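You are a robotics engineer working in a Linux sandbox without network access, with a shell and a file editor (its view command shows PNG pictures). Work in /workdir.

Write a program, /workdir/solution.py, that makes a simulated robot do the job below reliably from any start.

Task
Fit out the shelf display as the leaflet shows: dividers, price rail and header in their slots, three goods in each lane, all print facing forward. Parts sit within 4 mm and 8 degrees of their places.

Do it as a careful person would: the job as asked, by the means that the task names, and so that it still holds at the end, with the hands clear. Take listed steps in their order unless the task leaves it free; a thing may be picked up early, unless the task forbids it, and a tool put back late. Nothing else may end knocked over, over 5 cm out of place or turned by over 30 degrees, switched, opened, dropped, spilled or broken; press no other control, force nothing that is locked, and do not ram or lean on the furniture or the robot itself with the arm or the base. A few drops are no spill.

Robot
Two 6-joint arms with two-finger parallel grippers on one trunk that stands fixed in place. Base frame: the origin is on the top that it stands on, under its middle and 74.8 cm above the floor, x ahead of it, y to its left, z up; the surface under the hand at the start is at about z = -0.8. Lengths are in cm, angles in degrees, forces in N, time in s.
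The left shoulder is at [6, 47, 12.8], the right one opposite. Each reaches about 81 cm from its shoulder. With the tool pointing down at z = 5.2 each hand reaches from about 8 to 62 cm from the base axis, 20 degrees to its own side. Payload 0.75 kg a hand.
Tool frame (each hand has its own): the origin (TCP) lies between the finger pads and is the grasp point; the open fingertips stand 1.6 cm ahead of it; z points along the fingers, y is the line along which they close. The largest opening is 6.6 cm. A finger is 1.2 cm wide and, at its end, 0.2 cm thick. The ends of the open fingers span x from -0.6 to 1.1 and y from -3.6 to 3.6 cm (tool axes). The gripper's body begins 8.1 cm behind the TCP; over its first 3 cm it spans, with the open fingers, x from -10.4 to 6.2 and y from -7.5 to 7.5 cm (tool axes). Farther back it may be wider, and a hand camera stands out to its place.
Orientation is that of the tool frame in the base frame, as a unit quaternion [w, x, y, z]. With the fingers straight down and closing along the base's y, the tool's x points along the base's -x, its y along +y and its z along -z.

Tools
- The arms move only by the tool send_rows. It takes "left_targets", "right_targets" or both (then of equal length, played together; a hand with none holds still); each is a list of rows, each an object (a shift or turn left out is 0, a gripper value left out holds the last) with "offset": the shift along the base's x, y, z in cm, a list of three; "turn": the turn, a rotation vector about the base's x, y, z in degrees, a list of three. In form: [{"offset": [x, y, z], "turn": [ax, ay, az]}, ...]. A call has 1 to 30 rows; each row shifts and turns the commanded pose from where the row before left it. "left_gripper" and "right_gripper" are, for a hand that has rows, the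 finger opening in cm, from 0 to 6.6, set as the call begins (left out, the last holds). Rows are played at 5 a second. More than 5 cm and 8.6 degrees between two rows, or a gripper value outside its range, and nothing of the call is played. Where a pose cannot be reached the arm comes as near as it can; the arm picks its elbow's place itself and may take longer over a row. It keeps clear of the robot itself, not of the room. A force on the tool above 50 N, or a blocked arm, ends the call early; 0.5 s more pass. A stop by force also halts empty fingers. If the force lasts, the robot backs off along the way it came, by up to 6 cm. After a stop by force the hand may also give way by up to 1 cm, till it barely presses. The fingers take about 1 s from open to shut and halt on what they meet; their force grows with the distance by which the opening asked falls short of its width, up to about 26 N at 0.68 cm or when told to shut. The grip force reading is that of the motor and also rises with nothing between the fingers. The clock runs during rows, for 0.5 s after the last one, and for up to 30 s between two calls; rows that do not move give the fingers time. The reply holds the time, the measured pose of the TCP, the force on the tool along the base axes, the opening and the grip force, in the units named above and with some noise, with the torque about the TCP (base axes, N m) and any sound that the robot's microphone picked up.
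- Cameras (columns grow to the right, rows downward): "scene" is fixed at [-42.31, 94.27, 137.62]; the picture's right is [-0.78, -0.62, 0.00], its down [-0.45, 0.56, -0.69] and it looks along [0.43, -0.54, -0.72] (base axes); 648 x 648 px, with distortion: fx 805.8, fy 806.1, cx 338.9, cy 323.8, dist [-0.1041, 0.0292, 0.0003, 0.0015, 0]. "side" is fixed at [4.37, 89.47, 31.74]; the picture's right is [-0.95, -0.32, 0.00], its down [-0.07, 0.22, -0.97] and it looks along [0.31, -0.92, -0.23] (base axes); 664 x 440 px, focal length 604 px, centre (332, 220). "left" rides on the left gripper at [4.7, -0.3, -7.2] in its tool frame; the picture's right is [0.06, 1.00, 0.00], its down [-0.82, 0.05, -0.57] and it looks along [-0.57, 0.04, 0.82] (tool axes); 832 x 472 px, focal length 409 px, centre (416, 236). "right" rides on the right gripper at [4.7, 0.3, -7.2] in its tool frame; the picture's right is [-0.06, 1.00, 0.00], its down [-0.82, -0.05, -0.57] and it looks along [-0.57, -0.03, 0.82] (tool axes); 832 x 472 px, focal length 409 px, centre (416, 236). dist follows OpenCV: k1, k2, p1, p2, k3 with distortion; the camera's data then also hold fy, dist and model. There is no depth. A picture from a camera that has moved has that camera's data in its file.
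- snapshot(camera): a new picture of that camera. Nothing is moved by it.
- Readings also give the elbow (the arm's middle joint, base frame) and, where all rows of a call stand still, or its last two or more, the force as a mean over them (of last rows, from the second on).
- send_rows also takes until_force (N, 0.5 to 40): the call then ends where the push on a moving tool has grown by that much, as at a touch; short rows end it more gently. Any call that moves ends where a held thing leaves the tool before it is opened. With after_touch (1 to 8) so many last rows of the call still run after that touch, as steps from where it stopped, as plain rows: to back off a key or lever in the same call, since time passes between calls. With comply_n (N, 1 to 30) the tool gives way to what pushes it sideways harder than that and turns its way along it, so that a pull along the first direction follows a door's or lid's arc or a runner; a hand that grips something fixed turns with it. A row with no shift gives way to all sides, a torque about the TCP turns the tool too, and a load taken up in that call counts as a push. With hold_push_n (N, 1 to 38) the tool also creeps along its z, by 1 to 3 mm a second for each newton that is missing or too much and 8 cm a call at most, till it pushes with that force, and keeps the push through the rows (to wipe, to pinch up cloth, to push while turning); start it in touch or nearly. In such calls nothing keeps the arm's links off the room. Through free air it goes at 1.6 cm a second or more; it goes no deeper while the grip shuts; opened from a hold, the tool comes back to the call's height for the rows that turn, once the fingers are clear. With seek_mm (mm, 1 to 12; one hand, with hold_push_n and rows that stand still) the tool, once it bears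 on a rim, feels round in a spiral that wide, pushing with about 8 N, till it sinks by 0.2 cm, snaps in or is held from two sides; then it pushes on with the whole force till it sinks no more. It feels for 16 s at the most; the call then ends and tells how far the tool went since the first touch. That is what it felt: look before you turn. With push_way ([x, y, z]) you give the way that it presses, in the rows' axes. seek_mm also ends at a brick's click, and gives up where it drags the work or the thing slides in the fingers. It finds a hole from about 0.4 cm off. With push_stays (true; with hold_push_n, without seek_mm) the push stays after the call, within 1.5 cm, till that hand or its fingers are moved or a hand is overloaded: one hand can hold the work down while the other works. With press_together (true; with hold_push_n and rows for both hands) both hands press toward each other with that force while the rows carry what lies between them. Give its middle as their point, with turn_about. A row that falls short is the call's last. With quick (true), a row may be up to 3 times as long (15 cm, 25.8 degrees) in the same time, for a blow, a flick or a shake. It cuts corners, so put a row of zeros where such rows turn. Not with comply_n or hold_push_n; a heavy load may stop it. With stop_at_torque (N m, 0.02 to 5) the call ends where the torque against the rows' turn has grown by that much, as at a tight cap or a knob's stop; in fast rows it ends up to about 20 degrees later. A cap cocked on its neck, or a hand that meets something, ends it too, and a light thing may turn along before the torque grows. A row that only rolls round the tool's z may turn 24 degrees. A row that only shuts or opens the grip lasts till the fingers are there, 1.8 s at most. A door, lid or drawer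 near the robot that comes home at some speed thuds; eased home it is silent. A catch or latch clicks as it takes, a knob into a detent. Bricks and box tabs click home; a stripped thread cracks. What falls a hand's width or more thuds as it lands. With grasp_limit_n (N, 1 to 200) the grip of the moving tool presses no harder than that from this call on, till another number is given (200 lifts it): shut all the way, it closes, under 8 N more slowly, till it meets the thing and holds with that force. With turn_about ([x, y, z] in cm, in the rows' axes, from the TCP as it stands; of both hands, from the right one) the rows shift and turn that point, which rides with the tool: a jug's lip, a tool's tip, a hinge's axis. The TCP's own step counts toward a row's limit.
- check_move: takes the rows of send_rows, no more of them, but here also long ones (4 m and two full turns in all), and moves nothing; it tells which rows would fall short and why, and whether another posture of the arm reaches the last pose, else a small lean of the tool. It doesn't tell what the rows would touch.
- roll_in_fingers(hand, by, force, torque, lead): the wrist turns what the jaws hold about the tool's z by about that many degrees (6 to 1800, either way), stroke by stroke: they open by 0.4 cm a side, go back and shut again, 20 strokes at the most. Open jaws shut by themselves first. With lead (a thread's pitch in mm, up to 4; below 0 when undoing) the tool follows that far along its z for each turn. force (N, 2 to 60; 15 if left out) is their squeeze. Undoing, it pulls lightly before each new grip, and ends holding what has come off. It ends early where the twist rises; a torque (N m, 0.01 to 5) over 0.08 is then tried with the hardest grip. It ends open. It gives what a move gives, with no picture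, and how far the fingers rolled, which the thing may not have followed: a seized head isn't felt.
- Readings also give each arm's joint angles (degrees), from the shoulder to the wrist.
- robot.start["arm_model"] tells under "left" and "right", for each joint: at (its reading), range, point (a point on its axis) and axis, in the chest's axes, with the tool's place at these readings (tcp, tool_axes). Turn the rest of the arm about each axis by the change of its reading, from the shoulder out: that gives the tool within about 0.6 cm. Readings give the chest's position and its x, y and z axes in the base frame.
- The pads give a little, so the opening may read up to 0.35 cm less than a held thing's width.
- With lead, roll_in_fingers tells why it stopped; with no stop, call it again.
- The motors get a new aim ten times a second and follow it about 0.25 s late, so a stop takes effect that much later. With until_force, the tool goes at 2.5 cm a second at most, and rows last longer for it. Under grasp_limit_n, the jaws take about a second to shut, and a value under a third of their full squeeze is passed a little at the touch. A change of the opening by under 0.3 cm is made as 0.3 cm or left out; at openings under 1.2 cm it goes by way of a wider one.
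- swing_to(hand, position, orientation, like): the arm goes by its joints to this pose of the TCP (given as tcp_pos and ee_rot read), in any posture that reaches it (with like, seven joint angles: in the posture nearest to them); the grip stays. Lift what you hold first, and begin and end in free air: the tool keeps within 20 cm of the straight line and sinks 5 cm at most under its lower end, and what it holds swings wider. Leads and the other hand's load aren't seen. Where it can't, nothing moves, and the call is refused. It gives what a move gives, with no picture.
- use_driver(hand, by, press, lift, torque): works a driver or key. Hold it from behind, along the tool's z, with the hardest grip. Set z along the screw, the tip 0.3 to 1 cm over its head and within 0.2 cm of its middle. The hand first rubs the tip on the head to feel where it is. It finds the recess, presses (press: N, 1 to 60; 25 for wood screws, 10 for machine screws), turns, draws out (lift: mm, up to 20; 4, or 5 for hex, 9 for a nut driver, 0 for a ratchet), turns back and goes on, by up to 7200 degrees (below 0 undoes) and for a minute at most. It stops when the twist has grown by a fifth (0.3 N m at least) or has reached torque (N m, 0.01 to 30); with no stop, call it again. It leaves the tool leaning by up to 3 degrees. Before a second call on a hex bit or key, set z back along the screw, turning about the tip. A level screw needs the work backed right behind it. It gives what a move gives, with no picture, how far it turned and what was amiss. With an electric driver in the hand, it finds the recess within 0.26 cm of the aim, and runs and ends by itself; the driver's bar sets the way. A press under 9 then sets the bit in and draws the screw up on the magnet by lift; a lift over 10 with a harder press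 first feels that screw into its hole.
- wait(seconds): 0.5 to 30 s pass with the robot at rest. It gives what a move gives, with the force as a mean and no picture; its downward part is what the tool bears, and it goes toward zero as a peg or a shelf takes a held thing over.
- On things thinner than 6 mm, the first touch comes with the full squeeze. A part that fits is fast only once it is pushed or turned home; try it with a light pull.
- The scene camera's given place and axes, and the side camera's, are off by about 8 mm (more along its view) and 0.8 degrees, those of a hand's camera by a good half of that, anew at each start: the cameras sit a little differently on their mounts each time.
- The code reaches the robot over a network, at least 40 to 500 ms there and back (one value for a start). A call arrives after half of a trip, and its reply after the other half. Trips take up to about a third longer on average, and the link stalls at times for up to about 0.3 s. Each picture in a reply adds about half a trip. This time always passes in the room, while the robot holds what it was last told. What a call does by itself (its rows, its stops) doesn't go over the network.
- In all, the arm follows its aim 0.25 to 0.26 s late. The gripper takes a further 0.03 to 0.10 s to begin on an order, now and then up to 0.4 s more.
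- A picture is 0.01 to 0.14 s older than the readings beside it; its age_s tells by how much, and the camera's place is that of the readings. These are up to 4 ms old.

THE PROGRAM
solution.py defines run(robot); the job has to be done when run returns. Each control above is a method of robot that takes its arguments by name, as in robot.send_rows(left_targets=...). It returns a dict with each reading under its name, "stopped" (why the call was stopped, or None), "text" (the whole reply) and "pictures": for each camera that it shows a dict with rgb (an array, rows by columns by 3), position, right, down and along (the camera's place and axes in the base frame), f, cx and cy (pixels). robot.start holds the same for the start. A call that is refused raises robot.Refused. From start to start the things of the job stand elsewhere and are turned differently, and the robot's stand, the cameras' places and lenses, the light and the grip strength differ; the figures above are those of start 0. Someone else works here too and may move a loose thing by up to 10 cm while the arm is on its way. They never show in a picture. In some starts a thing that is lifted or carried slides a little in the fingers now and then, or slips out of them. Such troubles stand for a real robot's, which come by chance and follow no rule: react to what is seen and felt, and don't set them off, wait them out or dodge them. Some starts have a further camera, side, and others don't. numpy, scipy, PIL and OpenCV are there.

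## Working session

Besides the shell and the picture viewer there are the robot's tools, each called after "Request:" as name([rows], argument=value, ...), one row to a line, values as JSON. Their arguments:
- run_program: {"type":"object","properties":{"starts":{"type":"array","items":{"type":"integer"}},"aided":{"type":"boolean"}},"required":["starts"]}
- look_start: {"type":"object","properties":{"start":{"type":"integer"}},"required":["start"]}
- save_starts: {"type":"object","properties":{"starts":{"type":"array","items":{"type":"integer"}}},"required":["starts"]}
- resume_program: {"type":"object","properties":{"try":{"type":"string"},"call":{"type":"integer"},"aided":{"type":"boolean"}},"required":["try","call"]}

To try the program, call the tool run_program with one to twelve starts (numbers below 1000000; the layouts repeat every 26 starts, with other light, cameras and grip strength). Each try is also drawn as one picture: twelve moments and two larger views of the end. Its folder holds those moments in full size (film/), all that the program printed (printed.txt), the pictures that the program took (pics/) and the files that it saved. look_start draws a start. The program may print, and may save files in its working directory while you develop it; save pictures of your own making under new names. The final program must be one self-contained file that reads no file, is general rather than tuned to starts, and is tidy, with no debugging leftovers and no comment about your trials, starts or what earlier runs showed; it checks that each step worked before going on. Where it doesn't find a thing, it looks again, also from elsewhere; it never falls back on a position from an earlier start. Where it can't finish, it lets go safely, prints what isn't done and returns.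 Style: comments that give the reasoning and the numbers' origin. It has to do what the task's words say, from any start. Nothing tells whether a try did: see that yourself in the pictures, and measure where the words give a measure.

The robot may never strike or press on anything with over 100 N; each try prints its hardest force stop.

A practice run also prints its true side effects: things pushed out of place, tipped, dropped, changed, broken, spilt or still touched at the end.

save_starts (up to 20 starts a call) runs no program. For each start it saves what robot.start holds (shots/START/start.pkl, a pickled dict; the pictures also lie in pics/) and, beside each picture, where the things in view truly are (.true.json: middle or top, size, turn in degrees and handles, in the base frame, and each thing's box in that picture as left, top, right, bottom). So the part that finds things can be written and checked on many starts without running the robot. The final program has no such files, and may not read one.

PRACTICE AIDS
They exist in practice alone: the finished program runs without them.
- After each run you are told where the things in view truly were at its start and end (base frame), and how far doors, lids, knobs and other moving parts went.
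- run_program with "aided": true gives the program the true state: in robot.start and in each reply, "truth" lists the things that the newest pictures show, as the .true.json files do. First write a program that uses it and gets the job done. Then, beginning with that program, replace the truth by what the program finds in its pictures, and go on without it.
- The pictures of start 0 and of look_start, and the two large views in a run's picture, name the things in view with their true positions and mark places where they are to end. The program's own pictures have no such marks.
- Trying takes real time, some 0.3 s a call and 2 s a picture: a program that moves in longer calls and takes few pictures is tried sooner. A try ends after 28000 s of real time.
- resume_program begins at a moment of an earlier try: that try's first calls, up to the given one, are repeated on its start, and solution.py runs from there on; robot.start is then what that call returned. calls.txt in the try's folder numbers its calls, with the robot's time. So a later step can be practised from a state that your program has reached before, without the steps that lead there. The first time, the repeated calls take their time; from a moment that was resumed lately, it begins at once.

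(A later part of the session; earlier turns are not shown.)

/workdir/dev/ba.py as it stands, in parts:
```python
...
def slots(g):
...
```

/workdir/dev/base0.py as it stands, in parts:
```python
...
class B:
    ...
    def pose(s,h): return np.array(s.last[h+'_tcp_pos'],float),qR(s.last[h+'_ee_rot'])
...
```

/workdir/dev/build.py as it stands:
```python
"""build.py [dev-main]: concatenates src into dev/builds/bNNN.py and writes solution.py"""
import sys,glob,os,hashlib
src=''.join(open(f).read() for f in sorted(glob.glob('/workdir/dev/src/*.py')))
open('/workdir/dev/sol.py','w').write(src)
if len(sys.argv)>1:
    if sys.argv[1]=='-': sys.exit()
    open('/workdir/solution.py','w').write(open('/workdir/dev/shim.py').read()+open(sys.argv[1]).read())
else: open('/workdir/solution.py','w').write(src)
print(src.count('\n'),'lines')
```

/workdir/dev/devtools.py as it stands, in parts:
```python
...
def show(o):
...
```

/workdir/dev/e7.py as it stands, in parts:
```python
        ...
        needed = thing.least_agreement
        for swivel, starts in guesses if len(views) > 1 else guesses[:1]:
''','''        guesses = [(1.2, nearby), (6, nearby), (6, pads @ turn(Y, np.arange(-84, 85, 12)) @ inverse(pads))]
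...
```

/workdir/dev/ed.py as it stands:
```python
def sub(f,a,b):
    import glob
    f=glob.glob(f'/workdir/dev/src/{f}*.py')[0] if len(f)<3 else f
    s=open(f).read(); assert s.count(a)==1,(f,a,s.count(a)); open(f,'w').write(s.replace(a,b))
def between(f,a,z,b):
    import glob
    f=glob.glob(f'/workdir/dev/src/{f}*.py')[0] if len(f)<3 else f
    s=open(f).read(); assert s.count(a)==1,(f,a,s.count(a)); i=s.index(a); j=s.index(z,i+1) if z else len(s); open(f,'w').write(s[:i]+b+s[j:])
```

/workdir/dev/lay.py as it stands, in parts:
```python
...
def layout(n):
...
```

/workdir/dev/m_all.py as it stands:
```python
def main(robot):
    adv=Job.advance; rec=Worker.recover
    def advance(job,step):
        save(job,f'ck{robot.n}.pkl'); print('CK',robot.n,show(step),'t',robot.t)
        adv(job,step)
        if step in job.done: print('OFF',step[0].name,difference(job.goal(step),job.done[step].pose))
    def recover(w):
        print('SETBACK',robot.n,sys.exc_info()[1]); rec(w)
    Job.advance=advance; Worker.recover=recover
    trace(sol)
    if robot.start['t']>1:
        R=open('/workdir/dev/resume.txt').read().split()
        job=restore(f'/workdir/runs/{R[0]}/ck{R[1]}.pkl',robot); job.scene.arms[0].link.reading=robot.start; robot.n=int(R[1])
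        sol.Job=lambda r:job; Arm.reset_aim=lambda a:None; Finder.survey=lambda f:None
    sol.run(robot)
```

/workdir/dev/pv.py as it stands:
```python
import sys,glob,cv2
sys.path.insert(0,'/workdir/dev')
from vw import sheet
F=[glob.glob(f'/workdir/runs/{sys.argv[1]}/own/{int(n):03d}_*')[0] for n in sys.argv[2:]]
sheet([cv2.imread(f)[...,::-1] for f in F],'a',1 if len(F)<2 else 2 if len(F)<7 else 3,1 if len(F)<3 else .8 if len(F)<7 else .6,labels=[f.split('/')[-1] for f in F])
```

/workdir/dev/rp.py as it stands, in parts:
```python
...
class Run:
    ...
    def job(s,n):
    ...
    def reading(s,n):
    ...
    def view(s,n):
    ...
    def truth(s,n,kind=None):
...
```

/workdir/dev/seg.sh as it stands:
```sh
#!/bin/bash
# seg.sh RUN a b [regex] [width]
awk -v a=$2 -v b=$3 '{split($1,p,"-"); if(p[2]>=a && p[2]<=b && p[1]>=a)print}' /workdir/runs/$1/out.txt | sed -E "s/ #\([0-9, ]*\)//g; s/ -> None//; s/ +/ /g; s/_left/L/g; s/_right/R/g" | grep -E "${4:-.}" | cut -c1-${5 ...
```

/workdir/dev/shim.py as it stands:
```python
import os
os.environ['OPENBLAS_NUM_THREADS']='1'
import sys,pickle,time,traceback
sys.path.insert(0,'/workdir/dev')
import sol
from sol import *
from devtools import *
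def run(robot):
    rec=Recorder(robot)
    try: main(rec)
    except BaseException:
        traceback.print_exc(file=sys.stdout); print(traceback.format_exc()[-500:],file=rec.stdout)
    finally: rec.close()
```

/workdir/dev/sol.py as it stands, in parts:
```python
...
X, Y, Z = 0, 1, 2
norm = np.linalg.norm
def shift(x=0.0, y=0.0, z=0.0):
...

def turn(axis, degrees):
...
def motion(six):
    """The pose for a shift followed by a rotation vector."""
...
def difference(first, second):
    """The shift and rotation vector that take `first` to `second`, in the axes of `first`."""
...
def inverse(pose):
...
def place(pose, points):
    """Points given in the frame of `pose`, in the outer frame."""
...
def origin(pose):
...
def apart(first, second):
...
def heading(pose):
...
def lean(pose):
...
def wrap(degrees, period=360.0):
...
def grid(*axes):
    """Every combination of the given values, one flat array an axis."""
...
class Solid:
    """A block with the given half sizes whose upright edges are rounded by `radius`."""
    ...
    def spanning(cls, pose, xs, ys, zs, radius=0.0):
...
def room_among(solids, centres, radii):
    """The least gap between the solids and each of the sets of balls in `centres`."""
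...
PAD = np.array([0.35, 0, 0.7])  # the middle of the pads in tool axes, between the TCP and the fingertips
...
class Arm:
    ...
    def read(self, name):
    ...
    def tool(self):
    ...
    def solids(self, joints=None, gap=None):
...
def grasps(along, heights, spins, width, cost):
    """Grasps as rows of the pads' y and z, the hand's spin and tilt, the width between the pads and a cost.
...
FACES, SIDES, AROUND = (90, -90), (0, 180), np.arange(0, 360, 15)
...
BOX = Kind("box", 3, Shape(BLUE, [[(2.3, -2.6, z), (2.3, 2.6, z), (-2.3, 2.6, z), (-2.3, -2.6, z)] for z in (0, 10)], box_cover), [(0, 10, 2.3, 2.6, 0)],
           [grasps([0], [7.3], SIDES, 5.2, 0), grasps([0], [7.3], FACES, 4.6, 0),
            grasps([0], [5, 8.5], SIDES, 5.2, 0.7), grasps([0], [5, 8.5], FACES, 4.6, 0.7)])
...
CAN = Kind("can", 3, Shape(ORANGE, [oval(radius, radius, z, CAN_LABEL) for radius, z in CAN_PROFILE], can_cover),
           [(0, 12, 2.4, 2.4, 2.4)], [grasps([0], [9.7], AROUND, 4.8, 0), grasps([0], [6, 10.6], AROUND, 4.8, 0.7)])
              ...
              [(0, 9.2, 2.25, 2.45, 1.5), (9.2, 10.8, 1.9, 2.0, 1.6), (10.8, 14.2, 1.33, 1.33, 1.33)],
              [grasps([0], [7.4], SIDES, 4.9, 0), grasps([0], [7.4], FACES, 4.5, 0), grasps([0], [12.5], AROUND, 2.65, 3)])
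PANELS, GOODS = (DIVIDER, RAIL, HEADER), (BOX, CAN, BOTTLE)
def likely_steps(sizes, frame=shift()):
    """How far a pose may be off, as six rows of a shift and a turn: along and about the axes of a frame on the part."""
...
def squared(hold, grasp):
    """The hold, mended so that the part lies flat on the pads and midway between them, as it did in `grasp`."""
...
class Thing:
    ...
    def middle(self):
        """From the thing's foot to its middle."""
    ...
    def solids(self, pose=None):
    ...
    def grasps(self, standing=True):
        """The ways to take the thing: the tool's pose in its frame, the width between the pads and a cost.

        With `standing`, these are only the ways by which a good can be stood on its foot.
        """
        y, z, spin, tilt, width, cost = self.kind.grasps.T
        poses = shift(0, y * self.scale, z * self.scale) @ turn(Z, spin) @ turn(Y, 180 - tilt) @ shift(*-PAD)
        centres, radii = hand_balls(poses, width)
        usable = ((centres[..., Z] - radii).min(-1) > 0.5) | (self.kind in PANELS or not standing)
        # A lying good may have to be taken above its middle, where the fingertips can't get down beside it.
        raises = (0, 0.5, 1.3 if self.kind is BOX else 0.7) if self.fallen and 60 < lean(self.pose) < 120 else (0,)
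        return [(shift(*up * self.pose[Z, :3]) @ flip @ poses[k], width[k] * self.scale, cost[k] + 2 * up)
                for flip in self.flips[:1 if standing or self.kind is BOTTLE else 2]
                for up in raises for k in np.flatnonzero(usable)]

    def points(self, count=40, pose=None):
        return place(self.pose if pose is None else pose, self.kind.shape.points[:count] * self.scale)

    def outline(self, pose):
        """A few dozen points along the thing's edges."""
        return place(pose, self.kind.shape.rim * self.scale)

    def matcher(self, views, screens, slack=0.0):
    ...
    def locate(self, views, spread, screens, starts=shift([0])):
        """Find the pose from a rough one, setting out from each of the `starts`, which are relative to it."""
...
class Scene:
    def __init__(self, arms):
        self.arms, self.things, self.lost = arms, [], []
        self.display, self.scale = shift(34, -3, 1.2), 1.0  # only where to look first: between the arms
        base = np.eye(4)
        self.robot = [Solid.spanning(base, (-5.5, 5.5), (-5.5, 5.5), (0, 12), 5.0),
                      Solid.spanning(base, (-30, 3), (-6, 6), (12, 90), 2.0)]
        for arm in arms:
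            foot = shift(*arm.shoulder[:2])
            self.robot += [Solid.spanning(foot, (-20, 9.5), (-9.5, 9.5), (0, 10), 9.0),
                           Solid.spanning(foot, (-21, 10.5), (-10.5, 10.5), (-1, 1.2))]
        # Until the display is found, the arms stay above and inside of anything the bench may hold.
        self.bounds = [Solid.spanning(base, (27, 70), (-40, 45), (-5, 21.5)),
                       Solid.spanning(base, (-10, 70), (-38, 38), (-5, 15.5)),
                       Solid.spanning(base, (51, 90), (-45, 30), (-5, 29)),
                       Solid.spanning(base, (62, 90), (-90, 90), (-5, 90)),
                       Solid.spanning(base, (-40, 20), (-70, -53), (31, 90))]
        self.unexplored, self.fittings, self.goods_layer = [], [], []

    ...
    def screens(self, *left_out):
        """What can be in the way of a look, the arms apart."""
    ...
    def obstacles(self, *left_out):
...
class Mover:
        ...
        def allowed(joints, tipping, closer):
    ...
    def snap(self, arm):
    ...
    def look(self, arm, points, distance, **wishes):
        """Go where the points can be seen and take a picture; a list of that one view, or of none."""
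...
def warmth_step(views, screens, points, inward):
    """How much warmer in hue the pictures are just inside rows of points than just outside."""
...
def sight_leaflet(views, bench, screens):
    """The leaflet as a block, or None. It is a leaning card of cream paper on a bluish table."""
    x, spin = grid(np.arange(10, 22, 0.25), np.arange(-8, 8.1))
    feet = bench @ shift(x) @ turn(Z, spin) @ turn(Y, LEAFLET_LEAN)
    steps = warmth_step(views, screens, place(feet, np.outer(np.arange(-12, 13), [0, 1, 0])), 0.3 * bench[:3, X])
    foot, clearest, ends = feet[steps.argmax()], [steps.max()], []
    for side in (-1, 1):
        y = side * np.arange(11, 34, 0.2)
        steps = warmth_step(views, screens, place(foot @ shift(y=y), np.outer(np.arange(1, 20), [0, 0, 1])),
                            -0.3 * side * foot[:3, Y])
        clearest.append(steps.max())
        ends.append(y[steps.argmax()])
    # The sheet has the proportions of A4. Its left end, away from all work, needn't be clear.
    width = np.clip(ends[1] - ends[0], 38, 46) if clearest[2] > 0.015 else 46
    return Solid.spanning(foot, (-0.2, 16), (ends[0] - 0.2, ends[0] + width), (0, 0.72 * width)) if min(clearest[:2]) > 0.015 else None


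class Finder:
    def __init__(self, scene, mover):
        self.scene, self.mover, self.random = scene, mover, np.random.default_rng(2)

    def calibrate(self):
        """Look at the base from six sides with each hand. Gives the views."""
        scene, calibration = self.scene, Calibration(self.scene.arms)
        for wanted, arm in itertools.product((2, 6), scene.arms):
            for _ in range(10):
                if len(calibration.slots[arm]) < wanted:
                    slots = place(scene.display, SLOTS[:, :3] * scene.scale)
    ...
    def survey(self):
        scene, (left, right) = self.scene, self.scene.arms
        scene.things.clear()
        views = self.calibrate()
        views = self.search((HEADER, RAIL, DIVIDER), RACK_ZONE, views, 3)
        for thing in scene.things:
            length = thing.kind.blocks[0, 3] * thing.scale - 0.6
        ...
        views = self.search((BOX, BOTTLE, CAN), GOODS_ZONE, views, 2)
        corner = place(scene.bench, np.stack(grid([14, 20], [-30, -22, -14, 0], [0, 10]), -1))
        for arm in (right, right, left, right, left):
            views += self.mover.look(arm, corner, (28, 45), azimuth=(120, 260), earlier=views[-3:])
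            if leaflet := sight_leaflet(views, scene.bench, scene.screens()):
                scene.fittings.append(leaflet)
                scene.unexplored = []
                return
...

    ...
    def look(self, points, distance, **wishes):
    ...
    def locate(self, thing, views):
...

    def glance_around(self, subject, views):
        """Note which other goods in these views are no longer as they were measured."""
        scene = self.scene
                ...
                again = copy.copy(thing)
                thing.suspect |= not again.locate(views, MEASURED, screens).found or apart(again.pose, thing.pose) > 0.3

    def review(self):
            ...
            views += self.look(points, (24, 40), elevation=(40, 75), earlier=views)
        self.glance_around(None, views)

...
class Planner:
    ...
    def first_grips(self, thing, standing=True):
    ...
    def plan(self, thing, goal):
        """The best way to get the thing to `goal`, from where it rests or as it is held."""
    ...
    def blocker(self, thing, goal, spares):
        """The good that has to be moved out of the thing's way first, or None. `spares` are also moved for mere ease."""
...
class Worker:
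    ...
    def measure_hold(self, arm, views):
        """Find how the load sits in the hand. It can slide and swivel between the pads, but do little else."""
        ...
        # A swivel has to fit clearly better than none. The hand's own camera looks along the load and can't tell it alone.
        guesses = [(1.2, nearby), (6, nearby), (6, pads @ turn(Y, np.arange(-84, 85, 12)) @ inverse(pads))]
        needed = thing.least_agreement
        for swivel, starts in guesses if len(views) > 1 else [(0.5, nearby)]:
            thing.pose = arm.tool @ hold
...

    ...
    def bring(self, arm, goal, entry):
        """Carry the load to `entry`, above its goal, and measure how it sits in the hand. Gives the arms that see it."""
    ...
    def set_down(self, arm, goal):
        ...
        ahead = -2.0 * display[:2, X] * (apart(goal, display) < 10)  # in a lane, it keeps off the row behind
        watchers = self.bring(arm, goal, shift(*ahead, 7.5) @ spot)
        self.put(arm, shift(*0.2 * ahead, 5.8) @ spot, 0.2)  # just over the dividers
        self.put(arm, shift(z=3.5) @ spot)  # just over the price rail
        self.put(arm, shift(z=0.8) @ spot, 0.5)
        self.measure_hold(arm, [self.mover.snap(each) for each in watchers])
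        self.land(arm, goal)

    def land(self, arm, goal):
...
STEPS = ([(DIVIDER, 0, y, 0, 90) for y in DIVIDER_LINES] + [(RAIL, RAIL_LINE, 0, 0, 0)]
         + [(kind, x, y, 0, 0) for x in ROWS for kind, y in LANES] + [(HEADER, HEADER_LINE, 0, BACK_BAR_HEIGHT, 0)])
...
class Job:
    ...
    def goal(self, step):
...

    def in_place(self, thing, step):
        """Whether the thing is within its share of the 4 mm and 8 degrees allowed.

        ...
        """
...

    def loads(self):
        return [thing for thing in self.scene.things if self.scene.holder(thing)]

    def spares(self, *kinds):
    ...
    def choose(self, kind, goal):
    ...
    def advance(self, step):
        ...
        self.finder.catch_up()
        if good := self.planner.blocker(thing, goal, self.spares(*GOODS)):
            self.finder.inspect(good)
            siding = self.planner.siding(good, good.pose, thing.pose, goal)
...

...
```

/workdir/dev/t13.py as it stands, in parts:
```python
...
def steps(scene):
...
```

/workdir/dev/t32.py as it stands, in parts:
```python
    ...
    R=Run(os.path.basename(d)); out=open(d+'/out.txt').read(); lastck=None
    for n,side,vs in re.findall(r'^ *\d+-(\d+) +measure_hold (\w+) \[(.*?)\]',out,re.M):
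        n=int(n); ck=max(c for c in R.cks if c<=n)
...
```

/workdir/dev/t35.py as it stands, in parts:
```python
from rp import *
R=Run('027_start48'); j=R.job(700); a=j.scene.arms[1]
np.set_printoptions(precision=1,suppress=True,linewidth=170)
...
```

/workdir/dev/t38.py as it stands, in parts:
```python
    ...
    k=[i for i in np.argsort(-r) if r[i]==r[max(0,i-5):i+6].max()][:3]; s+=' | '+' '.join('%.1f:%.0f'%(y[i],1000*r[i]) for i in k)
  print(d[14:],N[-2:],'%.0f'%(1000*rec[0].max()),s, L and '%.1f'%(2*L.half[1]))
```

```bash
cd /workdir/dev && cat > e8.py <<'EOF'
from ed import *
between('i','''    foot, clearest, ends = feet[steps.argmax()]''','''

class Finder''','''    foot, y = feet[steps.argmax()], np.arange(11, 34, 0.2)
    right, left = (warmth_step(views, screens, place(foot @ shift(y=side * y), np.outer(np.arange(1, 20), [0, 0, 1])),
                               -0.3 * side * foot[:3, Y]) for side in (-1, 1))
    # Its drawing has borders too, but only the sheet's own lie as far apart as those of A3, give or take a tenth.
    first, last = np.divmod(np.argmax((right[:, None] + left) * (np.abs(y[:, None] + y - 42) < 4.6)), len(y))
    if min(steps.max(), right[first], left[last]) < 0.018:  # half the step of a border in plain view
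        return None
    return Solid.spanning(foot, (-0.2, 16), (-y[first] - 0.2, y[last] + 0.2), (0, 0.72 * (y[first] + y[last])))
''')
between('i','''        corner = place(scene.bench''','''            if leaflet :=''','''        for arm, y in 2 * [(right, -18), (right, -18), (left, 12), (left, -18)]:
            corner = place(scene.bench, np.stack(grid([14, 20], [y - 12, y - 4, y + 4, y + 14], [0, 10]), -1))
            views += self.mover.look(arm, corner, (28, 45), azimuth=(120, 260), earlier=views[-3:])
''')
sub('g','''            self.robot += [Solid.spanning(foot, (-20, 9.5), (-9.5, 9.5), (0, 10), 9.0),
''','''            self.robot += [Solid.spanning(foot, (-7, 7), (-7, 7), (10, 16.5), 7.0),
                           Solid.spanning(foot, (-20, 9.5), (-9.5, 9.5), (0, 10.7), 9.0),
''')
EOF
PYTHONPATH=. python3 e8.py && python3 build.py - && sed -i 's/a=j.scene.arms\[1\]$/a=j.scene.arms[1]; j.scene.robot=Scene(j.scene.arms).robot/' t35.py && python3 t35.py | sed 's/\[.*room/room/'; sed -i 's/,s, L and/,L and/' t38.py; python3 t38.py '02[67]' | tr '\n' ';'; grep OFF ../runs/027_start51/out.txt | sed -n '6p;9p;12p'; grep OFF ../runs/027_start48/out.txt | sed -n '6p;9p;12p'; sed -i 's/s=.worst .+. ..join(f.{K\[i\].name\[:3\]}{i}:{E\[i\]:.2f}. for i in k)/& + str(((Q-place(G,P))[k[0]]@S.display[:3,:3]).round(2))/' jd.py; python3 jd.py 027 | grep worst
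```

```text
705 room 0.9
721 room 1.0
736 room 0.6
750 room 0.3
765 room 1.0
781 room 0.6
795 room 0.6
811 room 0.4
026_start10 [44, 46] 40 44.2;026_start11 [53, 55] 39 41.8;026_start13 [74, 76] 34 43.4;026_start14 [48, 50] 40 45.6;026_start15 [45, 48] 39 41.6;026_start3 [64, 66] 38 42.0;026_start7 [55, 57] 38 46.2;026_start9 [51, 54] 40 41.8;027_start42 [42, 44] 38 45.6;027_start43 [51, 55] 39 42.4;027_start44 [64, 66] 39 44.8;027_start45 [44, 46] 40 39.6;027_start46 [68, 70] 37 44.8;027_start47 [59, 61] 39 42.8;027_start48 [54, 56] 39 None;027_start50 [49, 51] 39 41.6;027_start51 [56, 58] 39 45.2;OFF box [ 0.03  0.04 -0.1   0.    0.    0.18]
OFF box [-0.08  0.06 -0.09 -0.    0.01  0.18]
OFF box [ 0.11 -0.01 -0.07  0.   -0.01  1.03]
OFF box [-0.01 -0.13 -0.02  0.    0.   -0.45]
OFF box [-0.08  0.12 -0.03 -0.   -0.01  0.92]
OFF box [ 0.11 -0.25 -0.03  0.   -0.   -0.35]
== 027_start43 DONE worst bot9:0.22 box5:0.17 bot6:0.11[ 0.22 -0.05  0.03] ang 2(can) ['calls 936']
== 027_start45 DONE worst hea14:0.27 bot9:0.18 box11:0.16[ 0.26 -0.05  0.03] ang 2(hea) ['calls 738']
== 027_start46 DONE worst box11:0.20 can13:0.18 bot12:0.14[ 0.19  0.   -0.02] ang 2(can) ['calls 796']
== 027_start47 DONE worst box11:0.26 box8:0.21 box5:0.19[ 0.04 -0.25  0.01] ang 1(hea) ['calls 866']
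== 027_start48 DONE worst box11:0.34 bot6:0.22 hea14:0.21[ 0.13 -0.32  0.02] ang 2(hea) ['calls 1029']
== 027_start50 DONE worst box11:0.23 bot9:0.23 box5:0.16[-0.23 -0.03 -0.03] ang 2(bot) ['calls 1010']
== 027_start51 DONE worst box5:0.35 bot12:0.18 box11:0.17[0.35 0.01 0.01] ang 1(bot) ['calls 801']
```

```bash
cd /workdir/dev && PYTHONPATH=. python3 - <<'EOF'
from ed import *
sub('g','''            self.robot += [Solid.spanning(foot, (-7, 7), (-7, 7), (10, 16.5), 7.0),
                           Solid.spanning(foot, (-20, 9.5), (-9.5, 9.5), (0, 10.7), 9.0),
''','''            self.robot += [Solid.spanning(foot, (-20, 9.5), (-9.5, 9.5), (0, 10), 9.0),
''')
EOF
cat tr.py; python3 tr.py 027_start51 box 42.4 -10.5 | tail -8; python3 tr.py 027_start48 box 31.9 -17.6 | tail -22; grep -E "(inspect|nudge|set_down).*(box<3[12]|<3[12]\.\S+ -1[78])" ../runs/027_start48/out.txt | cut -c1-170; grep -E "(inspect|nudge|locate).*(box<4[23]\.\S+ -1[01])" ../runs/027_start51/out.txt | cut -c1-170 | tail -12
```

```text
"""tr.py RUN kind x y [a b]: truth of the thing nearest x,y whenever it changes"""
from rp import *
R=Run(sys.argv[1]); p=np.array(sys.argv[3:5],float); last=None
a,b=map(int,sys.argv[5:7]) if len(sys.argv)>5 else (0,9999)
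for n in sorted(R.log):
    if not a<=n<=b: continue
    T=[t for t in R.truth(n,sys.argv[2]) if norm(p-t['centre'][:2])<2.5]
    if T:
        t=T[0]; v=np.r_[t['centre'],t['yaw']/10,t['tilt']/10]
        if last is None or np.abs(v-last).max()>.1: print(n,t['centre'],round(t['yaw']+90,1),t['tilt']); last=v
334 [41.3, -10.7, 11.8] 5.0 0
335 [41.8, -10.5, 9.4] 5.0 0
336 [41.7, -10.5, 6.7] 5.0 0
339 [42.3, -10.5, 6.4] 5.0 0
340 [42.3, -10.6, 5.8] 5.0 0
479 [42.6, -10.5, 5.8] 5.0 0
471 [33.9, -17.7, 20.4] -6.0 1
472 [34.3, -17.7, 13.1] -6.0 0
473 [34.3, -17.8, 13.1] -6.0 0
635 [29.6, -17.1, 19.9] -6.0 0
636 [29.9, -17.2, 13.4] -7.0 0
640 [31.3, -17.3, 11.6] -7.0 0
641 [31.9, -17.3, 9.3] -7.0 0
642 [31.8, -17.3, 6.7] -7.0 0
645 [31.9, -17.3, 6.4] -7.0 2
646 [32.0, -17.4, 5.8] -6.0 2
647 [32.2, -17.4, 5.8] -6.0 0
661 [32.2, -17.5, 5.8] -6.0 1
662 [31.6, -17.3, 6.2] -7.0 1
664 [31.9, -17.3, 5.8] -7.0 1
665 [31.9, -17.2, 5.8] -7.0 0
682 [32.0, -17.0, 5.8] -7.0 0
683 [32.0, -17.5, 6.4] -7.0 1
684 [31.9, -17.5, 6.3] -7.0 1
685 [31.9, -17.5, 5.8] -7.0 1
686 [31.9, -17.6, 5.8] -7.0 0
 634-649    set_down right <32.54 -17.24 1.12 h-6.6 l0.0> -> None (1.2s)
 649-654   inspect box<32.54 -17.24 1.12 h-6.6 l0.0> -> None 
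 654-667    nudge box<32.92 -17.32 1.12 h-6.0 l0.0> [right,<-0.47 0.00 7.44 h180.0 l170.0>,4.854,0.000] <32.54 -17.24 1.12 h-6.6 l0.0> -> None 
 667-673   inspect box<32.54 -17.25 1.12 h-6.6 l0.0> -> None 
 673-688    nudge box<32.68 -17.05 1.06 h-6.3 l0.0> [right,<-0.47 0.00 7.44 h180.0 l170.0>,4.854,0.000] <32.54 -17.24 1.12 h-6.6 l0.0> -> None 
 688-694   inspect box<32.47 -17.31 1.08 h-6.8 l0.0> -> None 
 932-938   inspect box<32.62 -17.50 1.10 h-7.0 l0.0> -> None 
 396-396     locate box<42.30 -10.61 0.74 h5.0 l0.0> [394_right,396_right] #(6, 6) [35] -> [0.673,0.316,0.182,True] <42.38 -10.67 0.75 h4.9 l0.0> 
 429-429     locate box<42.30 -10.61 0.74 h5.0 l0.0> [427_right,429_right] #(6, 6) [35] -> [0.581,0.450,0.048,True] <42.28 -10.59 0.75 h5.0 l0.0> 
 450-450     locate box<42.30 -10.61 0.74 h5.0 l0.0> [448_right,450_right] #(6, 6) [35] -> [0.497,0.465,0.123,True] <42.28 -10.65 0.76 h4.8 l0.0> 
 491-491     locate box<42.30 -10.61 0.74 h5.0 l0.0> [488_right,491_right] #(6, 6) [35] -> [0.551,0.478,-0.036,True] <42.52 -10.61 0.74 h5.0 l0.0> 
 511-511     locate box<42.30 -10.61 0.74 h5.0 l0.0> [508_right,511_right] #(6, 6) [35] -> [0.419,0.560,0.001,True] <42.54 -10.59 0.75 h3.6 l0.0> 
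 735-735    locate box<42.30 -10.61 0.74 h5.0 l0.0> [733_right,735_right] #(6, 6) [35] -> [0.399,0.518,0.010,True] <42.55 -10.71 0.73 h4.3 l0.0> 
 739-739     locate box<42.30 -10.61 0.74 h5.0 l0.0> [737_right,739_right] #(6, 6) [35] -> [0.632,0.541,-0.002,True] <42.57 -10.58 0.75 h4.7 l0.0> 
 743-743     locate box<42.30 -10.61 0.74 h5.0 l0.0> [741_right,743_right] #(6, 6) [35] -> [0.578,0.452,0.002,True] <42.55 -10.58 0.74 h5.0 l0.0> 
 747-747     locate box<42.30 -10.61 0.74 h5.0 l0.0> [745_right,747_right] #(6, 6) [35] -> [0.486,0.488,0.008,True] <42.55 -10.62 0.75 h4.9 l0.0> 
 788-788    locate box<42.30 -10.61 0.74 h5.0 l0.0> [782_right,784_right,787_right] #(6, 6) [35] -> [0.437,0.515,0.002,True] <42.62 -10.68 0.72 h3.7 l0.0> 
 793-793    locate box<42.30 -10.61 0.74 h5.0 l0.0> [790_right,793_right] #(6, 6) [35] #(1, 4, 4) -> [0.457,0.499,0.000,True] <42.55 -10.57 0.80 h4.5 l0.0> 
 788-793   inspect box<42.30 -10.61 0.74 h5.0 l0.0> -> None (0.6s)
```

```bash
cd /workdir/dev && python3 tr.py 027_start51 box 37 -11 465 490; ./seg.sh 027_start51 468 484 'measure_hold|locate|put|roomiest|land' 190; cat > t39.py <<'EOF'
"""placed goods pushed later"""
from rp import *
for d in sorted(glob.glob(f'/workdir/runs/{sys.argv[1]}_*')):
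  R=Run(os.path.basename(d)); j=R.job(0); S=j.scene; out=open(d+'/out.txt').read()
  cks=[(int(n),s) for n,s in re.findall(r'^CK (\d+) (\S+)',out,re.M)]
  for i,st in enumerate(STEPS[5:14]):
    g=origin(j.goal(st))[:2]; ns=[n for n,s in cks if s==show(st)]
    if not ns: continue
    nxt=[n for n,s in cks if n>ns[0] and s!=show(st)]
    if not nxt: continue
    last=None
    for n in sorted(R.log):
      if n<nxt[0]: continue
      T=[t for t in R.truth(n,st[0].name) if norm(g-t['centre'][:2])<2.2]
      if T:
        c=np.array(T[0]['centre'])
        if last is not None and norm(c-last)>.15 and T[0]['tilt']<1 and abs(c[2]-last[2])<.15: print(d[14:],st[0].name,i+5,n,((c-last)@S.display[:3,:3]).round(1)); last=c
        if last is None: last=c
EOF
python3 t39.py '02[57]'
```

```text
468 [35.0, -11.2, 21.0] 5.0 0
469 [35.0, -11.2, 13.2] 4.0 0
473 [36.4, -11.0, 11.4] 5.0 0
474 [36.7, -11.0, 11.8] 5.0 0
475 [37.1, -11.0, 9.2] 5.0 0
476 [37.1, -11.0, 6.7] 5.0 0
479 [37.6, -10.9, 6.7] 5.0 7
480 [37.7, -10.9, 6.7] 5.0 5
481 [37.7, -11.0, 6.5] 5.0 5
482 [37.8, -11.1, 6.2] 5.0 4
483 [38.1, -11.2, 5.8] 5.0 0
 472-472 locate box<34.91 -11.20 8.18 h4.4 l0.3> [471L,472R] [35] -> [0.473,0.349,0.074,True] <35.01 -11.22 8.20 h4.2 l0.3> 
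 472-472 locate box<34.91 -11.20 8.18 h4.4 l0.3> [471L,472R] [35] -> [0.472,0.350,0.070,True] <35.02 -11.23 8.20 h4.2 l0.4> 
 472-472 locate box<34.91 -11.20 8.18 h4.4 l0.3> [471L,472R] [35] -> [0.443,0.369,0.091,True] <34.97 -11.20 8.32 h4.3 l0.7> 
 472-472 measure_hold right [471L,472R] (0.5s)
 472-474 put right <36.57 -11.10 6.65 h4.8 l0.0> 0.200 
 474-475 put right <36.97 -11.07 4.35 h4.8 l0.0> 
 475-476 put right <36.97 -11.07 1.65 h4.8 l0.0> 0.500 
 478-478 locate box<37.03 -11.05 1.63 h5.1 l0.3> [477L,478R] [35] -> [0.251,0.193,0.061,False] <36.82 -10.93 1.37 h4.9 l0.3> 
 478-478 locate box<37.03 -11.05 1.63 h5.1 l0.3> [477L,478R] [35] -> [0.388,0.211,0.085,True] <35.67 -11.07 1.36 h4.8 l7.8> 
 478-478 locate box<37.03 -11.05 1.63 h5.1 l0.3> [477L,478R] [35] -> [0.370,0.303,-0.071,True] <42.19 -10.61 4.96 h5.0 l45.0> 
 478-478 measure_hold right [477L,478R] 
 478-481 put right <37.27 -11.07 1.25 h4.8 l0.0> 
025_start23 box 8 644 [0.5 0.1 0. ]Traceback (most recent call last):
  File "/workdir/dev/t39.py", line 4, in <module>
    R=Run(os.path.basename(d)); j=R.job(0); S=j.scene; out=open(d+'/out.txt').read()
                                  ~~~~~^^^
  File "/workdir/dev/rp.py", line 13, in job
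    s.j=restore(f'{s.dir}/ck{max([c for c in s.cks if c<=n] or s.cks[:1])}.pkl'); return s.j
                             ~~~^^^^^^^^^^^^^^^^^^^^^^^^^^^^^^^^^^^^^^^^^
ValueError: max() iterable argument is empty
```

```bash
cd /workdir/dev && python3 pv.py 027_start51 471 472 477 478; sed -i 's/^  R=Run(os.path.basename(d)); j=R.job(0)/  R=Run(os.path.basename(d))\n  if not R.cks: continue\n  j=R.job(0)/' t39.py; python3 t39.py '02[57]'; for r in ../runs/027*; do echo -n "$(grep -c ' nudge ' $r/out.txt) "; done
```

```text
025_start23 box 8 644 [0.5 0.1 0. ]
025_start5 box 5 525 [ 0.3 -0.   0. ]
025_start5 box 5 555 [0.2 0.1 0. ]
025_start5 box 8 731 [ 0.2 -0.   0. ]
025_start5 box 8 747 [0.2 0.1 0. ]
025_start5 box 8 760 [ 0.2 -0.   0. ]
027_start42 box 5 481 [0.2 0.1 0. ]
027_start51 box 5 479 [ 0.3 -0.   0. ]
2 1 0 0 0 6 5 4 2 
```

View /workdir/view/a.png

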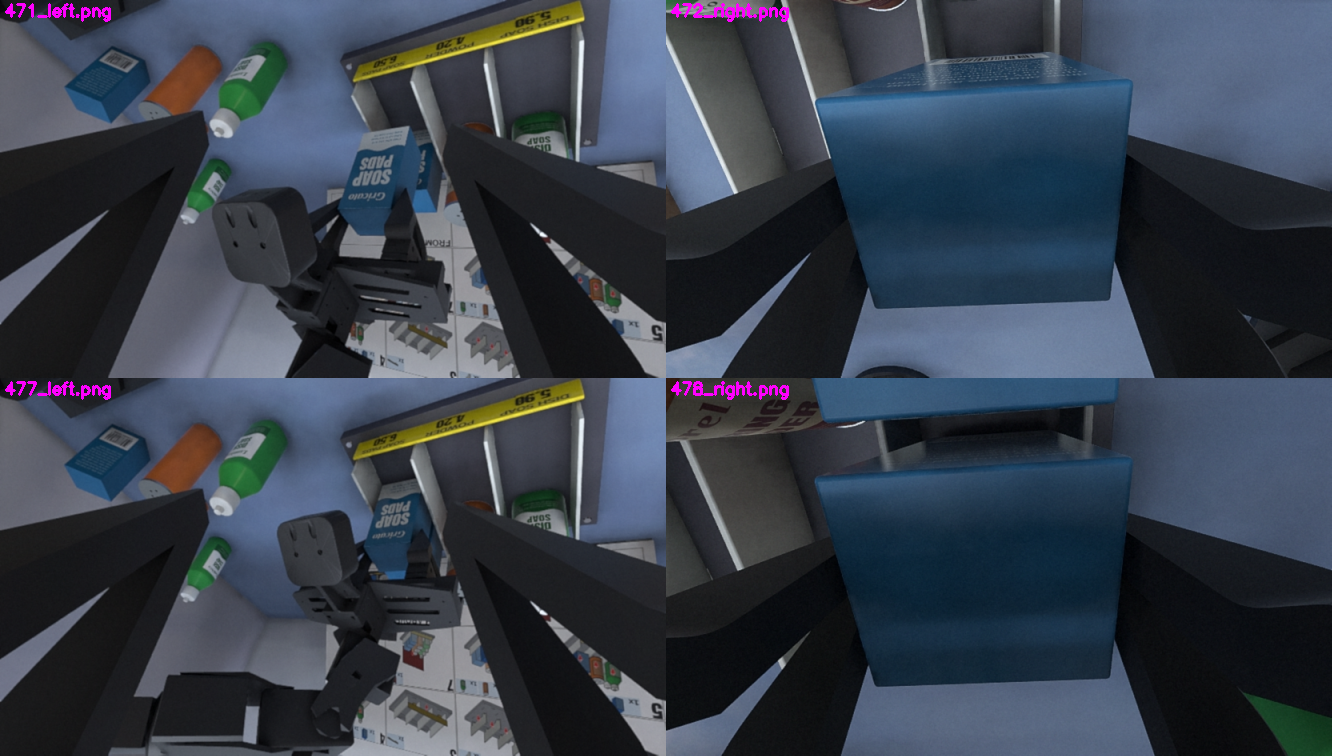

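```bash
cd /workdir/dev && cat > t40.py <<'EOF'
"""does the second measure_hold help?"""
from rp import *
import collections
D=collections.defaultdict(list)
def frame(R):
    j=R.job(9999); S=j.scene; P=[];Q=[];K=[]
    for st in STEPS:
        g=j.goal(st); c=place(g,[[0,0,(st[0].bottom+st[0].height)/2*S.scale]])[0]
        for n in sorted(R.log,reverse=True):
            T=[t for t in R.truth(n,st[0].name) if norm(c-t['centre'])<2.2]
            if T: P.append(c);Q.append(T[0]['centre']);K.append(st[0] in PANELS); break
    P=np.array(P);Q=np.array(Q); pan=np.array(K)
    return motion(least_squares(lambda x:((place(motion(x),P)-Q)*np.where(pan[:,None],1,[0,0,1])).ravel(),np.zeros(6),loss='cauchy',f_scale=.07).x),S
for d in sorted(glob.glob(f'/workdir/runs/{sys.argv[1]}_*')):
  R=Run(os.path.basename(d)); out=open(d+'/out.txt').read(); G,S=frame(R)
  for a,b in re.findall(r'^ *(\d+)-(\d+) +set_down .*-> None',out,re.M):
    a,b=int(a),int(b); ms=[(int(n),side,[int(x[:x.index('_')]) for x in v.split(',')]) for n,side,v in re.findall(r'^ *\d+-(\d+) +measure_hold (\w+) \[(.*?)\]',out,re.M) if a<int(n)<b]
    if len(ms)!=2: continue
    j=R.job(a); arm=[x for x in j.scene.arms if x.side==ms[0][1]][0]; th=arm.load
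    if th is None: continue
    def at(n): arm.link.reading=R.reading(n)
    def err():
        p=G@arm.tool@arm.hold; c=place(p,[[0,0,th.kind.height/2*th.scale]])[0]
        T=min(R.truth(ms[1][0],th.kind.name),key=lambda t:norm(c-t['centre'])); return np.r_[((T['centre']-c)@S.display[:3,:3]),abs(lean(p)-T['tilt']),wrap(T['yaw']+90-heading(p))]
    at(ms[0][0]); j.worker.measure_hold(arm,[R.view(n) for n in ms[0][2]]); at(ms[1][0])
    if apart(arm.tool@arm.hold,S.display)>12: continue
    e1=err(); h=arm.hold; V=[R.view(n) for n in ms[1][2]]; row=[e1]
    for sl,sw,o in ((.6,1.2,.4),(.15,.5,.2),(.08,.2,.1)):
        hold=squared(h,arm.grip_used.grasp) if sl>.5 else h; th.pose=arm.tool@hold; arm.hold=h
        if th.locate(V,likely_steps([sl,.06,sl,o,sw,o],inverse(hold)@shift(*PAD)),j.scene.screens(th)).edges>.33: arm.hold=inverse(arm.tool)@th.pose
        row.append(err())
    D[th.kind.name].append(row)
np.set_printoptions(precision=2,suppress=True)
for k,v in D.items():
    v=np.array(v); print(k,len(v)); 
    for i in range(v.shape[1]): print('  rms',np.sqrt((v[:,i]**2).mean(0)),'mean',v[:,i].mean(0),'max',np.abs(v[:,i]).max(0))
EOF
python3 build.py -; python3 t40.py 027
```

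```text
box 26
  rms [0.08 0.06 0.09 0.8  0.34] mean [-0.01 -0.02  0.07  0.55  0.05] max [0.18 0.11 0.16 2.76 1.17]
  rms [0.16 0.06 0.11 1.22 0.37] mean [-0.01 -0.02  0.08  0.77  0.07] max [0.56 0.11 0.21 4.71 1.16]
  rms [0.1  0.07 0.1  0.71 0.34] mean [-0.01 -0.03  0.07  0.51  0.04] max [0.28 0.2  0.17 2.68 1.15]
  rms [0.1  0.07 0.09 0.77 0.34] mean [-0.   -0.03  0.07  0.54  0.04] max [0.26 0.21 0.15 2.71 1.16]
bottle 24
  rms [0.08 0.04 0.14 0.36 0.91] mean [-0.04 -0.02 -0.11  0.3   0.02] max [0.18 0.09 0.3  0.76 2.43]
  rms [0.07 0.05 0.14 0.5  0.94] mean [-0.03 -0.02 -0.11  0.4   0.04] max [0.18 0.1  0.29 1.35 2.57]
  rms [0.07 0.05 0.13 0.38 0.92] mean [-0.04 -0.02 -0.1   0.32  0.01] max [0.16 0.09 0.29 0.77 2.41]
  rms [0.08 0.05 0.13 0.35 0.91] mean [-0.04 -0.02 -0.1   0.29  0.02] max [0.17 0.09 0.29 0.77 2.44]
can 24
  rms [0.06 0.05 0.1  0.45 0.98] mean [-0.01 -0.03 -0.08  0.39  0.34] max [0.14 0.12 0.33 0.82 3.16]
  rms [0.06 0.05 0.09 0.45 1.  ] mean [-0.   -0.02 -0.07  0.38  0.34] max [0.12 0.09 0.17 0.9  3.35]
  rms [0.06 0.05 0.09 0.42 0.96] mean [-0.01 -0.02 -0.07  0.37  0.33] max [0.13 0.1  0.16 0.89 3.04]
  rms [0.06 0.05 0.11 0.44 0.97] mean [-0.01 -0.03 -0.08  0.38  0.34] max [0.14 0.12 0.33 0.8  3.11]
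```

```bash
cd /workdir/dev && sed 's/for sl,sw,o in (.*/for sl,sw,o in ():/' t40.py > t41.py; for s in 0.3 0.6; do python3 build.py -; sed -i "s/guesses = \[(1.2, nearby)/guesses = [($s, nearby)/" sol.py; python3 t41.py 027 | tr '\n' ' ' | sed 's/mean[^]]*]//g'; echo; done; python3 build.py -
```

```text
box 26   rms [0.09 0.06 0.09 0.65 0.38]  max [0.18 0.11 0.16 1.91 1.32] bottle 24   rms [0.09 0.05 0.14 0.32 0.91]  max [0.18 0.13 0.33 0.69 2.38] can 24   rms [0.05 0.05 0.1  0.43 0.97]  max [0.1  0.11 0.31 0.82 3.13] 
box 26   rms [0.08 0.06 0.09 0.6  0.37]  max [0.17 0.13 0.16 2.16 1.31] bottle 24   rms [0.08 0.04 0.13 0.37 0.93]  max [0.17 0.09 0.27 0.73 2.42] can 24   rms [0.06 0.05 0.1  0.44 0.98]  max [0.11 0.11 0.3  0.82 3.19] 
```

```bash
cd /workdir/dev && cat > e9.py <<'EOF'
from ed import *
sub('k','''        guesses = [(1.2, nearby), (6''','''        guesses = [(0.5, nearby), (6''')
sub('k','else [(0.5, nearby)]:','else guesses[:1]:')
sub('k','''        watchers = self.bring(arm, goal, shift(*ahead, 7.5) @ spot)
''','''        self.bring(arm, goal, shift(*ahead, 7.5) @ spot)
''')
sub('k','''        self.measure_hold(arm, [self.mover.snap(each) for each in watchers])
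        self.land(arm, goal)
''','''        self.land(arm, goal)
''')
sub('f','''              [grasps([0], [7.4], SIDES, 4.9, 0), grasps([0], [7.4], FACES, 4.5, 0), grasps([0], [12.5], AROUND, 2.65, 3)])''',
'''              [grasps([0], [7.4], SIDES, 4.9, 0), grasps([0], [7.4], FACES, 4.5, 0), grasps([0], [12.5], AROUND, 2.65, 3),
               grasps([0], [5], SIDES, 4.9, 0.7), grasps([0], [5], FACES, 4.5, 0.7)])''')
between('f','''        usable = ((centres[..., Z] - radii)''','''
    def points''','''        usable = ((centres[..., Z] - radii).min(-1) > 0.5) | (self.kind in PANELS or not standing)
        if self.kind in GOODS:  # the hand's body has to pass the far end
            usable &= room_among(self.solids(shift()), centres[:, radii > 0], radii[radii > 0]) > -0.5
        if not self.fallen:
            return list(zip(poses[usable], width[usable] * self.scale, cost[usable]))
        # A lying good may have to be taken above its middle, where the fingertips can't get down beside it.
        # The farther from its centre of weight it is taken, the likelier it swings down.
        body, lying = self.kind.blocks[0, 1], 60 < lean(self.pose) < 120
        cost = cost + lying * ((z - self.middle[Z, 3] / self.scale) / 3)**2
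        ends = [(shift(), usable), (shift(z=body * self.scale) @ turn(X, 180), usable & (z < body) & (not standing))]
        return [(shift(*up * self.pose[Z, :3]) @ end @ poses[k], width[k] * self.scale, cost[k] + 2 * up)
                for up in (0, 0.5, 1.3 if self.kind is BOX else 0.7)[:3 if lying else 1]
                for end, chosen in ends for k in np.flatnonzero(chosen)]
''')
sub('f','''        cost = cost + lying * ((z - self.middle[Z, 3] / self.scale) / 3)**2
''','')
sub('f','''        # The farther from its centre of weight it is taken, the likelier it swings down.
''','')
between('l','''    def in_place(self, thing, step):''','''
    def loads''','''    def error(self, thing, step):
        """How far the thing is off its place, as a share of the 4 mm and 8 degrees allowed."""
        off = difference(self.goal(step), thing.pose) * [1, 1, 0.5, 1, 1, 1]  # heights are measured half as well
        return max(norm(off[:3]) / 0.4, norm(off[3:]) / 8)

    def in_place(self, thing, step):
        """Whether the thing can be left as it stands.

        The measuring is itself good to a millimetre, so goods get half of what is allowed at
        first, and more each time that shifting them has not helped. Panels are set by their slots.
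        """
        share = (0.95 if thing.kind in PANELS else 0.5) + 0.1 * self.misses[step] + 0.15 * (step in self.done)
        return thing in self.scene.things and self.error(thing, step) < share
''')
sub('l','''        if good := self.planner.blocker(thing, goal, self.spares(*GOODS)):
''','''        if self.error(thing, step) > 1 and (good := self.planner.blocker(thing, goal, self.spares(*GOODS))):
''')
sub('i','''    def glance_around(self, subject, views):
        """Note which other goods in these views are no longer as they were measured."""''','''    def glance_around(self, subject, views, slack=0.3):
        """Note which other goods in these views are no longer within `slack` of where they were measured."""''')
sub('i','thing.pose) > 0.3\n','thing.pose) > slack\n')
sub('i','self.glance_around(None, views)','self.glance_around(None, views, 0.15)')
EOF
python3 -c "
from sol import *
print([len(Thing(k,shift(),1.05).grasps()) for k in GOODS])"; PYTHONPATH=. python3 e9.py; python3 build.py -; python3 -c "
from sol import *
print([len(Thing(k,shift(),1.05).grasps()) for k in GOODS])
for k in GOODS:
  for s in (.92,1.08):
    t=Thing(k,shift(),s); G=t.grasps(); 
    print(k.name,s,{round(z,1):(min(a),max(a),len(set(a))) for z in set(k.grasps[:,1]) for a in [[round(np.degrees(np.arctan2(g[2,0],-g[2,2]))) for g,w,c in G if abs(place(g,[PAD])[0,2]-z*s)<.01]] if a})
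"
cat > t42.py <<'EOF'
"""monte carlo: can fallen goods be taken?"""
from lay import *
import time
rng=np.random.default_rng(int(sys.argv[1])); res=[]
for n in map(int,sys.argv[1:]):
    j=layout(n); S=j.scene; out=[]
    for step in STEPS[:14]:
        goal=j.goal(step)
        if step[0] in PANELS: t=j.spares(step[0])[0]; t.pose=goal; j.done[step]=t; continue
        t=j.choose(step[0],goal); home=t.pose
        for k in range(200):
            u=rng.uniform()*(rng.uniform()<.5); p=origin(home)*(1-u)+u*origin(goal); p[:2]+=rng.normal(size=2)*(5 if t.kind is CAN else 2); sp=rng.uniform(0,360) if t.kind is CAN else 90*rng.integers(4)
            p[2]=origin(home)[2]+t.kind.blocks[0,2+(sp%180==90)]*S.scale
            t.pose=shift(*p)@turn(Z,rng.uniform(0,360))@turn(Y,90)@turn(Z,sp)
            if room_among(S.obstacles(t),t.points(300),0)>-.1: break
        t0=time.time(); P=j.planner.plan(t,goal); s='%.0f'%P.cost+'L'*(P.station is not None and lean(P.station)>30)
        if not np.isfinite(P.cost):
            b=j.planner.blocker(t,goal,j.spares(*GOODS)); s='B' if b else 'X(%s %s first %s)'%(t.kind.name,place(t.pose,[[0,0,0],[0,0,t.kind.height]])[:,:2].round().ravel(),np.isfinite(j.planner.first_grips(t,False)[1]).sum())
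            if not b: pickle.dump((n,[x.pose for x in S.things],S.things.index(t),goal),open(f'/tmp/mc_{n}_{STEPS.index(step)}.pkl','wb'))
        out.append(s); t.pose=goal; j.done[step]=t
    print(n,' '.join(out),flush=True)
EOF
(timeout 550 python3 t42.py 0 1 2 3 4 5 6 7 8 9 10 11 > /tmp/l1.txt 2>&1 &) ; timeout 550 python3 t42.py 13 14 15 16 17 18 19 20 21 22 23 24 25 > /tmp/l2.txt 2>&1; sleep 5; cat /tmp/l1.txt /tmp/l2.txt
```

```text
[184, 1200, 496]
[184, 1200, 520]
box 0.92 {np.float64(8.5): (-90, 60, 16), np.float64(5.0): (-70, 50, 13), np.float64(7.3): (-80, 60, 15)}
box 1.08 {np.float64(8.5): (-90, 70, 17), np.float64(5.0): (-70, 50, 13), np.float64(7.3): (-90, 60, 16)}
can 0.92 {np.float64(9.7): (-90, 70, 17), np.float64(10.6): (-90, 70, 17), np.float64(6.0): (-70, 50, 13)}
can 1.08 {np.float64(9.7): (-90, 70, 17), np.float64(10.6): (-90, 80, 18), np.float64(6.0): (-80, 60, 15)}
bottle 0.92 {np.float64(12.5): (-90, 80, 18), np.float64(5.0): (-70, 50, 7), np.float64(7.4): (-80, 60, 15)}
bottle 1.08 {np.float64(12.5): (-90, 90, 19), np.float64(5.0): (-70, 50, 6), np.float64(7.4): (-90, 60, 16)}
Traceback (most recent call last):
  File "/workdir/dev/t42.py", line 16, in <module>
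    t0=time.time(); P=j.planner.plan(t,goal); s='%.0f'%P.cost+'L'*(P.station is not None and lean(P.station)>30)
                                                              ~~~^^~~~~~~~~~~~~~~~~~~~~~~~~~~~~~~~~~~~~~~~~~~~~~
TypeError: can't multiply sequence by non-int of type 'numpy.bool'
Traceback (most recent call last):
  File "/workdir/dev/t42.py", line 16, in <module>
    t0=time.time(); P=j.planner.plan(t,goal); s='%.0f'%P.cost+'L'*(P.station is not None and lean(P.station)>30)
                                                              ~~~^^~~~~~~~~~~~~~~~~~~~~~~~~~~~~~~~~~~~~~~~~~~~~~
TypeError: can't multiply sequence by non-int of type 'numpy.bool'
```

```bash
cd /workdir/dev && sed -i "s/'L'\*(P.station/'L'*bool(P.station/" t42.py; (timeout 570 python3 t42.py 0 1 2 3 4 5 6 7 8 9 10 11 > /tmp/l1.txt 2>&1 &) ; timeout 560 python3 t42.py 13 14 15 16 17 18 19 20 21 22 23 24 25 > /tmp/l2.txt 2>&1; sleep 10; cat /tmp/l1.txt /tmp/l2.txt
```

```text
0 16 B 10 9 11 13 12L 9 10
1 13L 14L 10 7 13L 9 14 8 12
2 9 14L 8 13L 11 9 13 8 9
3 14L 12 10 14 B 10 10 9 10
4 12 10 11 11 12 10 7 11 10
5 15L 8 9 14L 9 10 9 9 9
6 15L 13 8 13L 9 10 9 9 14L
7 10 11 10 8 11 9 11 16 9
8 B 18 12 8 10 9 13L 9 10
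9 14L 9 14 13L 10 17 12L 8 10
10 10 10 12 28L 9 11 8 8 10
11 14L 16L 10 9 21L 15L 11 12 16L
13 11 12L 12 9 14L 10 15L 12 9
14 8 11 15L 8 9 9 8 9 9
15 12 8 10 8 11 12 13L 8 14
16 9 9 12 9 9 12 10 11 9
17 9 8 8 13L 9 15L 13L 13L 17L
18 14 12 9 13L 8 15 8 13 9
19 15L 9 10 14 14L 10 X(box [ 59. -27.  65. -36.] first 0) 8 8
20 13L 15L 15 9 10 11 8 8 9
21 B 16L 9 8 13 8 8 13 9
22 11 12 7 13L 13L 9 7 12L 10
23 9 9 12 14 9 10 9 8 14
24 12 12L 11 8 8 11 X(box [ 62. -27.  66. -36.] first 0) 12L 10
25 9 10 9 12L 10 10 8 9 9
```

```bash
cd /workdir/dev && ls ../runs/027_start42/ck5* ../runs/027_start44/ck6* | tr '\n' ' ' | sed 's#../runs/027_start##g'; sed -i "s/^    trace(sol)/    Thing.tumbled=False; trace(sol)/" m_all.py; echo "027_start42 542" > resume.txt; python3 build.py m_all.py
```

```text
42/ck503.pkl 42/ck509.pkl 42/ck542.pkl 42/ck551.pkl 42/ck558.pkl 42/ck564.pkl 42/ck571.pkl 42/ck580.pkl 42/ck588.pkl 42/ck595.pkl 44/ck602.pkl 44/ck619.pkl 44/ck625.pkl 44/ck649.pkl 44/ck654.pkl 44/ck66.pkl 44/ck660.pkl 44/ck665.pkl 44/ck670.pkl 44/ck675.pkl 44/ck680.pkl 44/ck685.pkl 44/ck690.pkl 44/ck695.pkl 2228 lines
```

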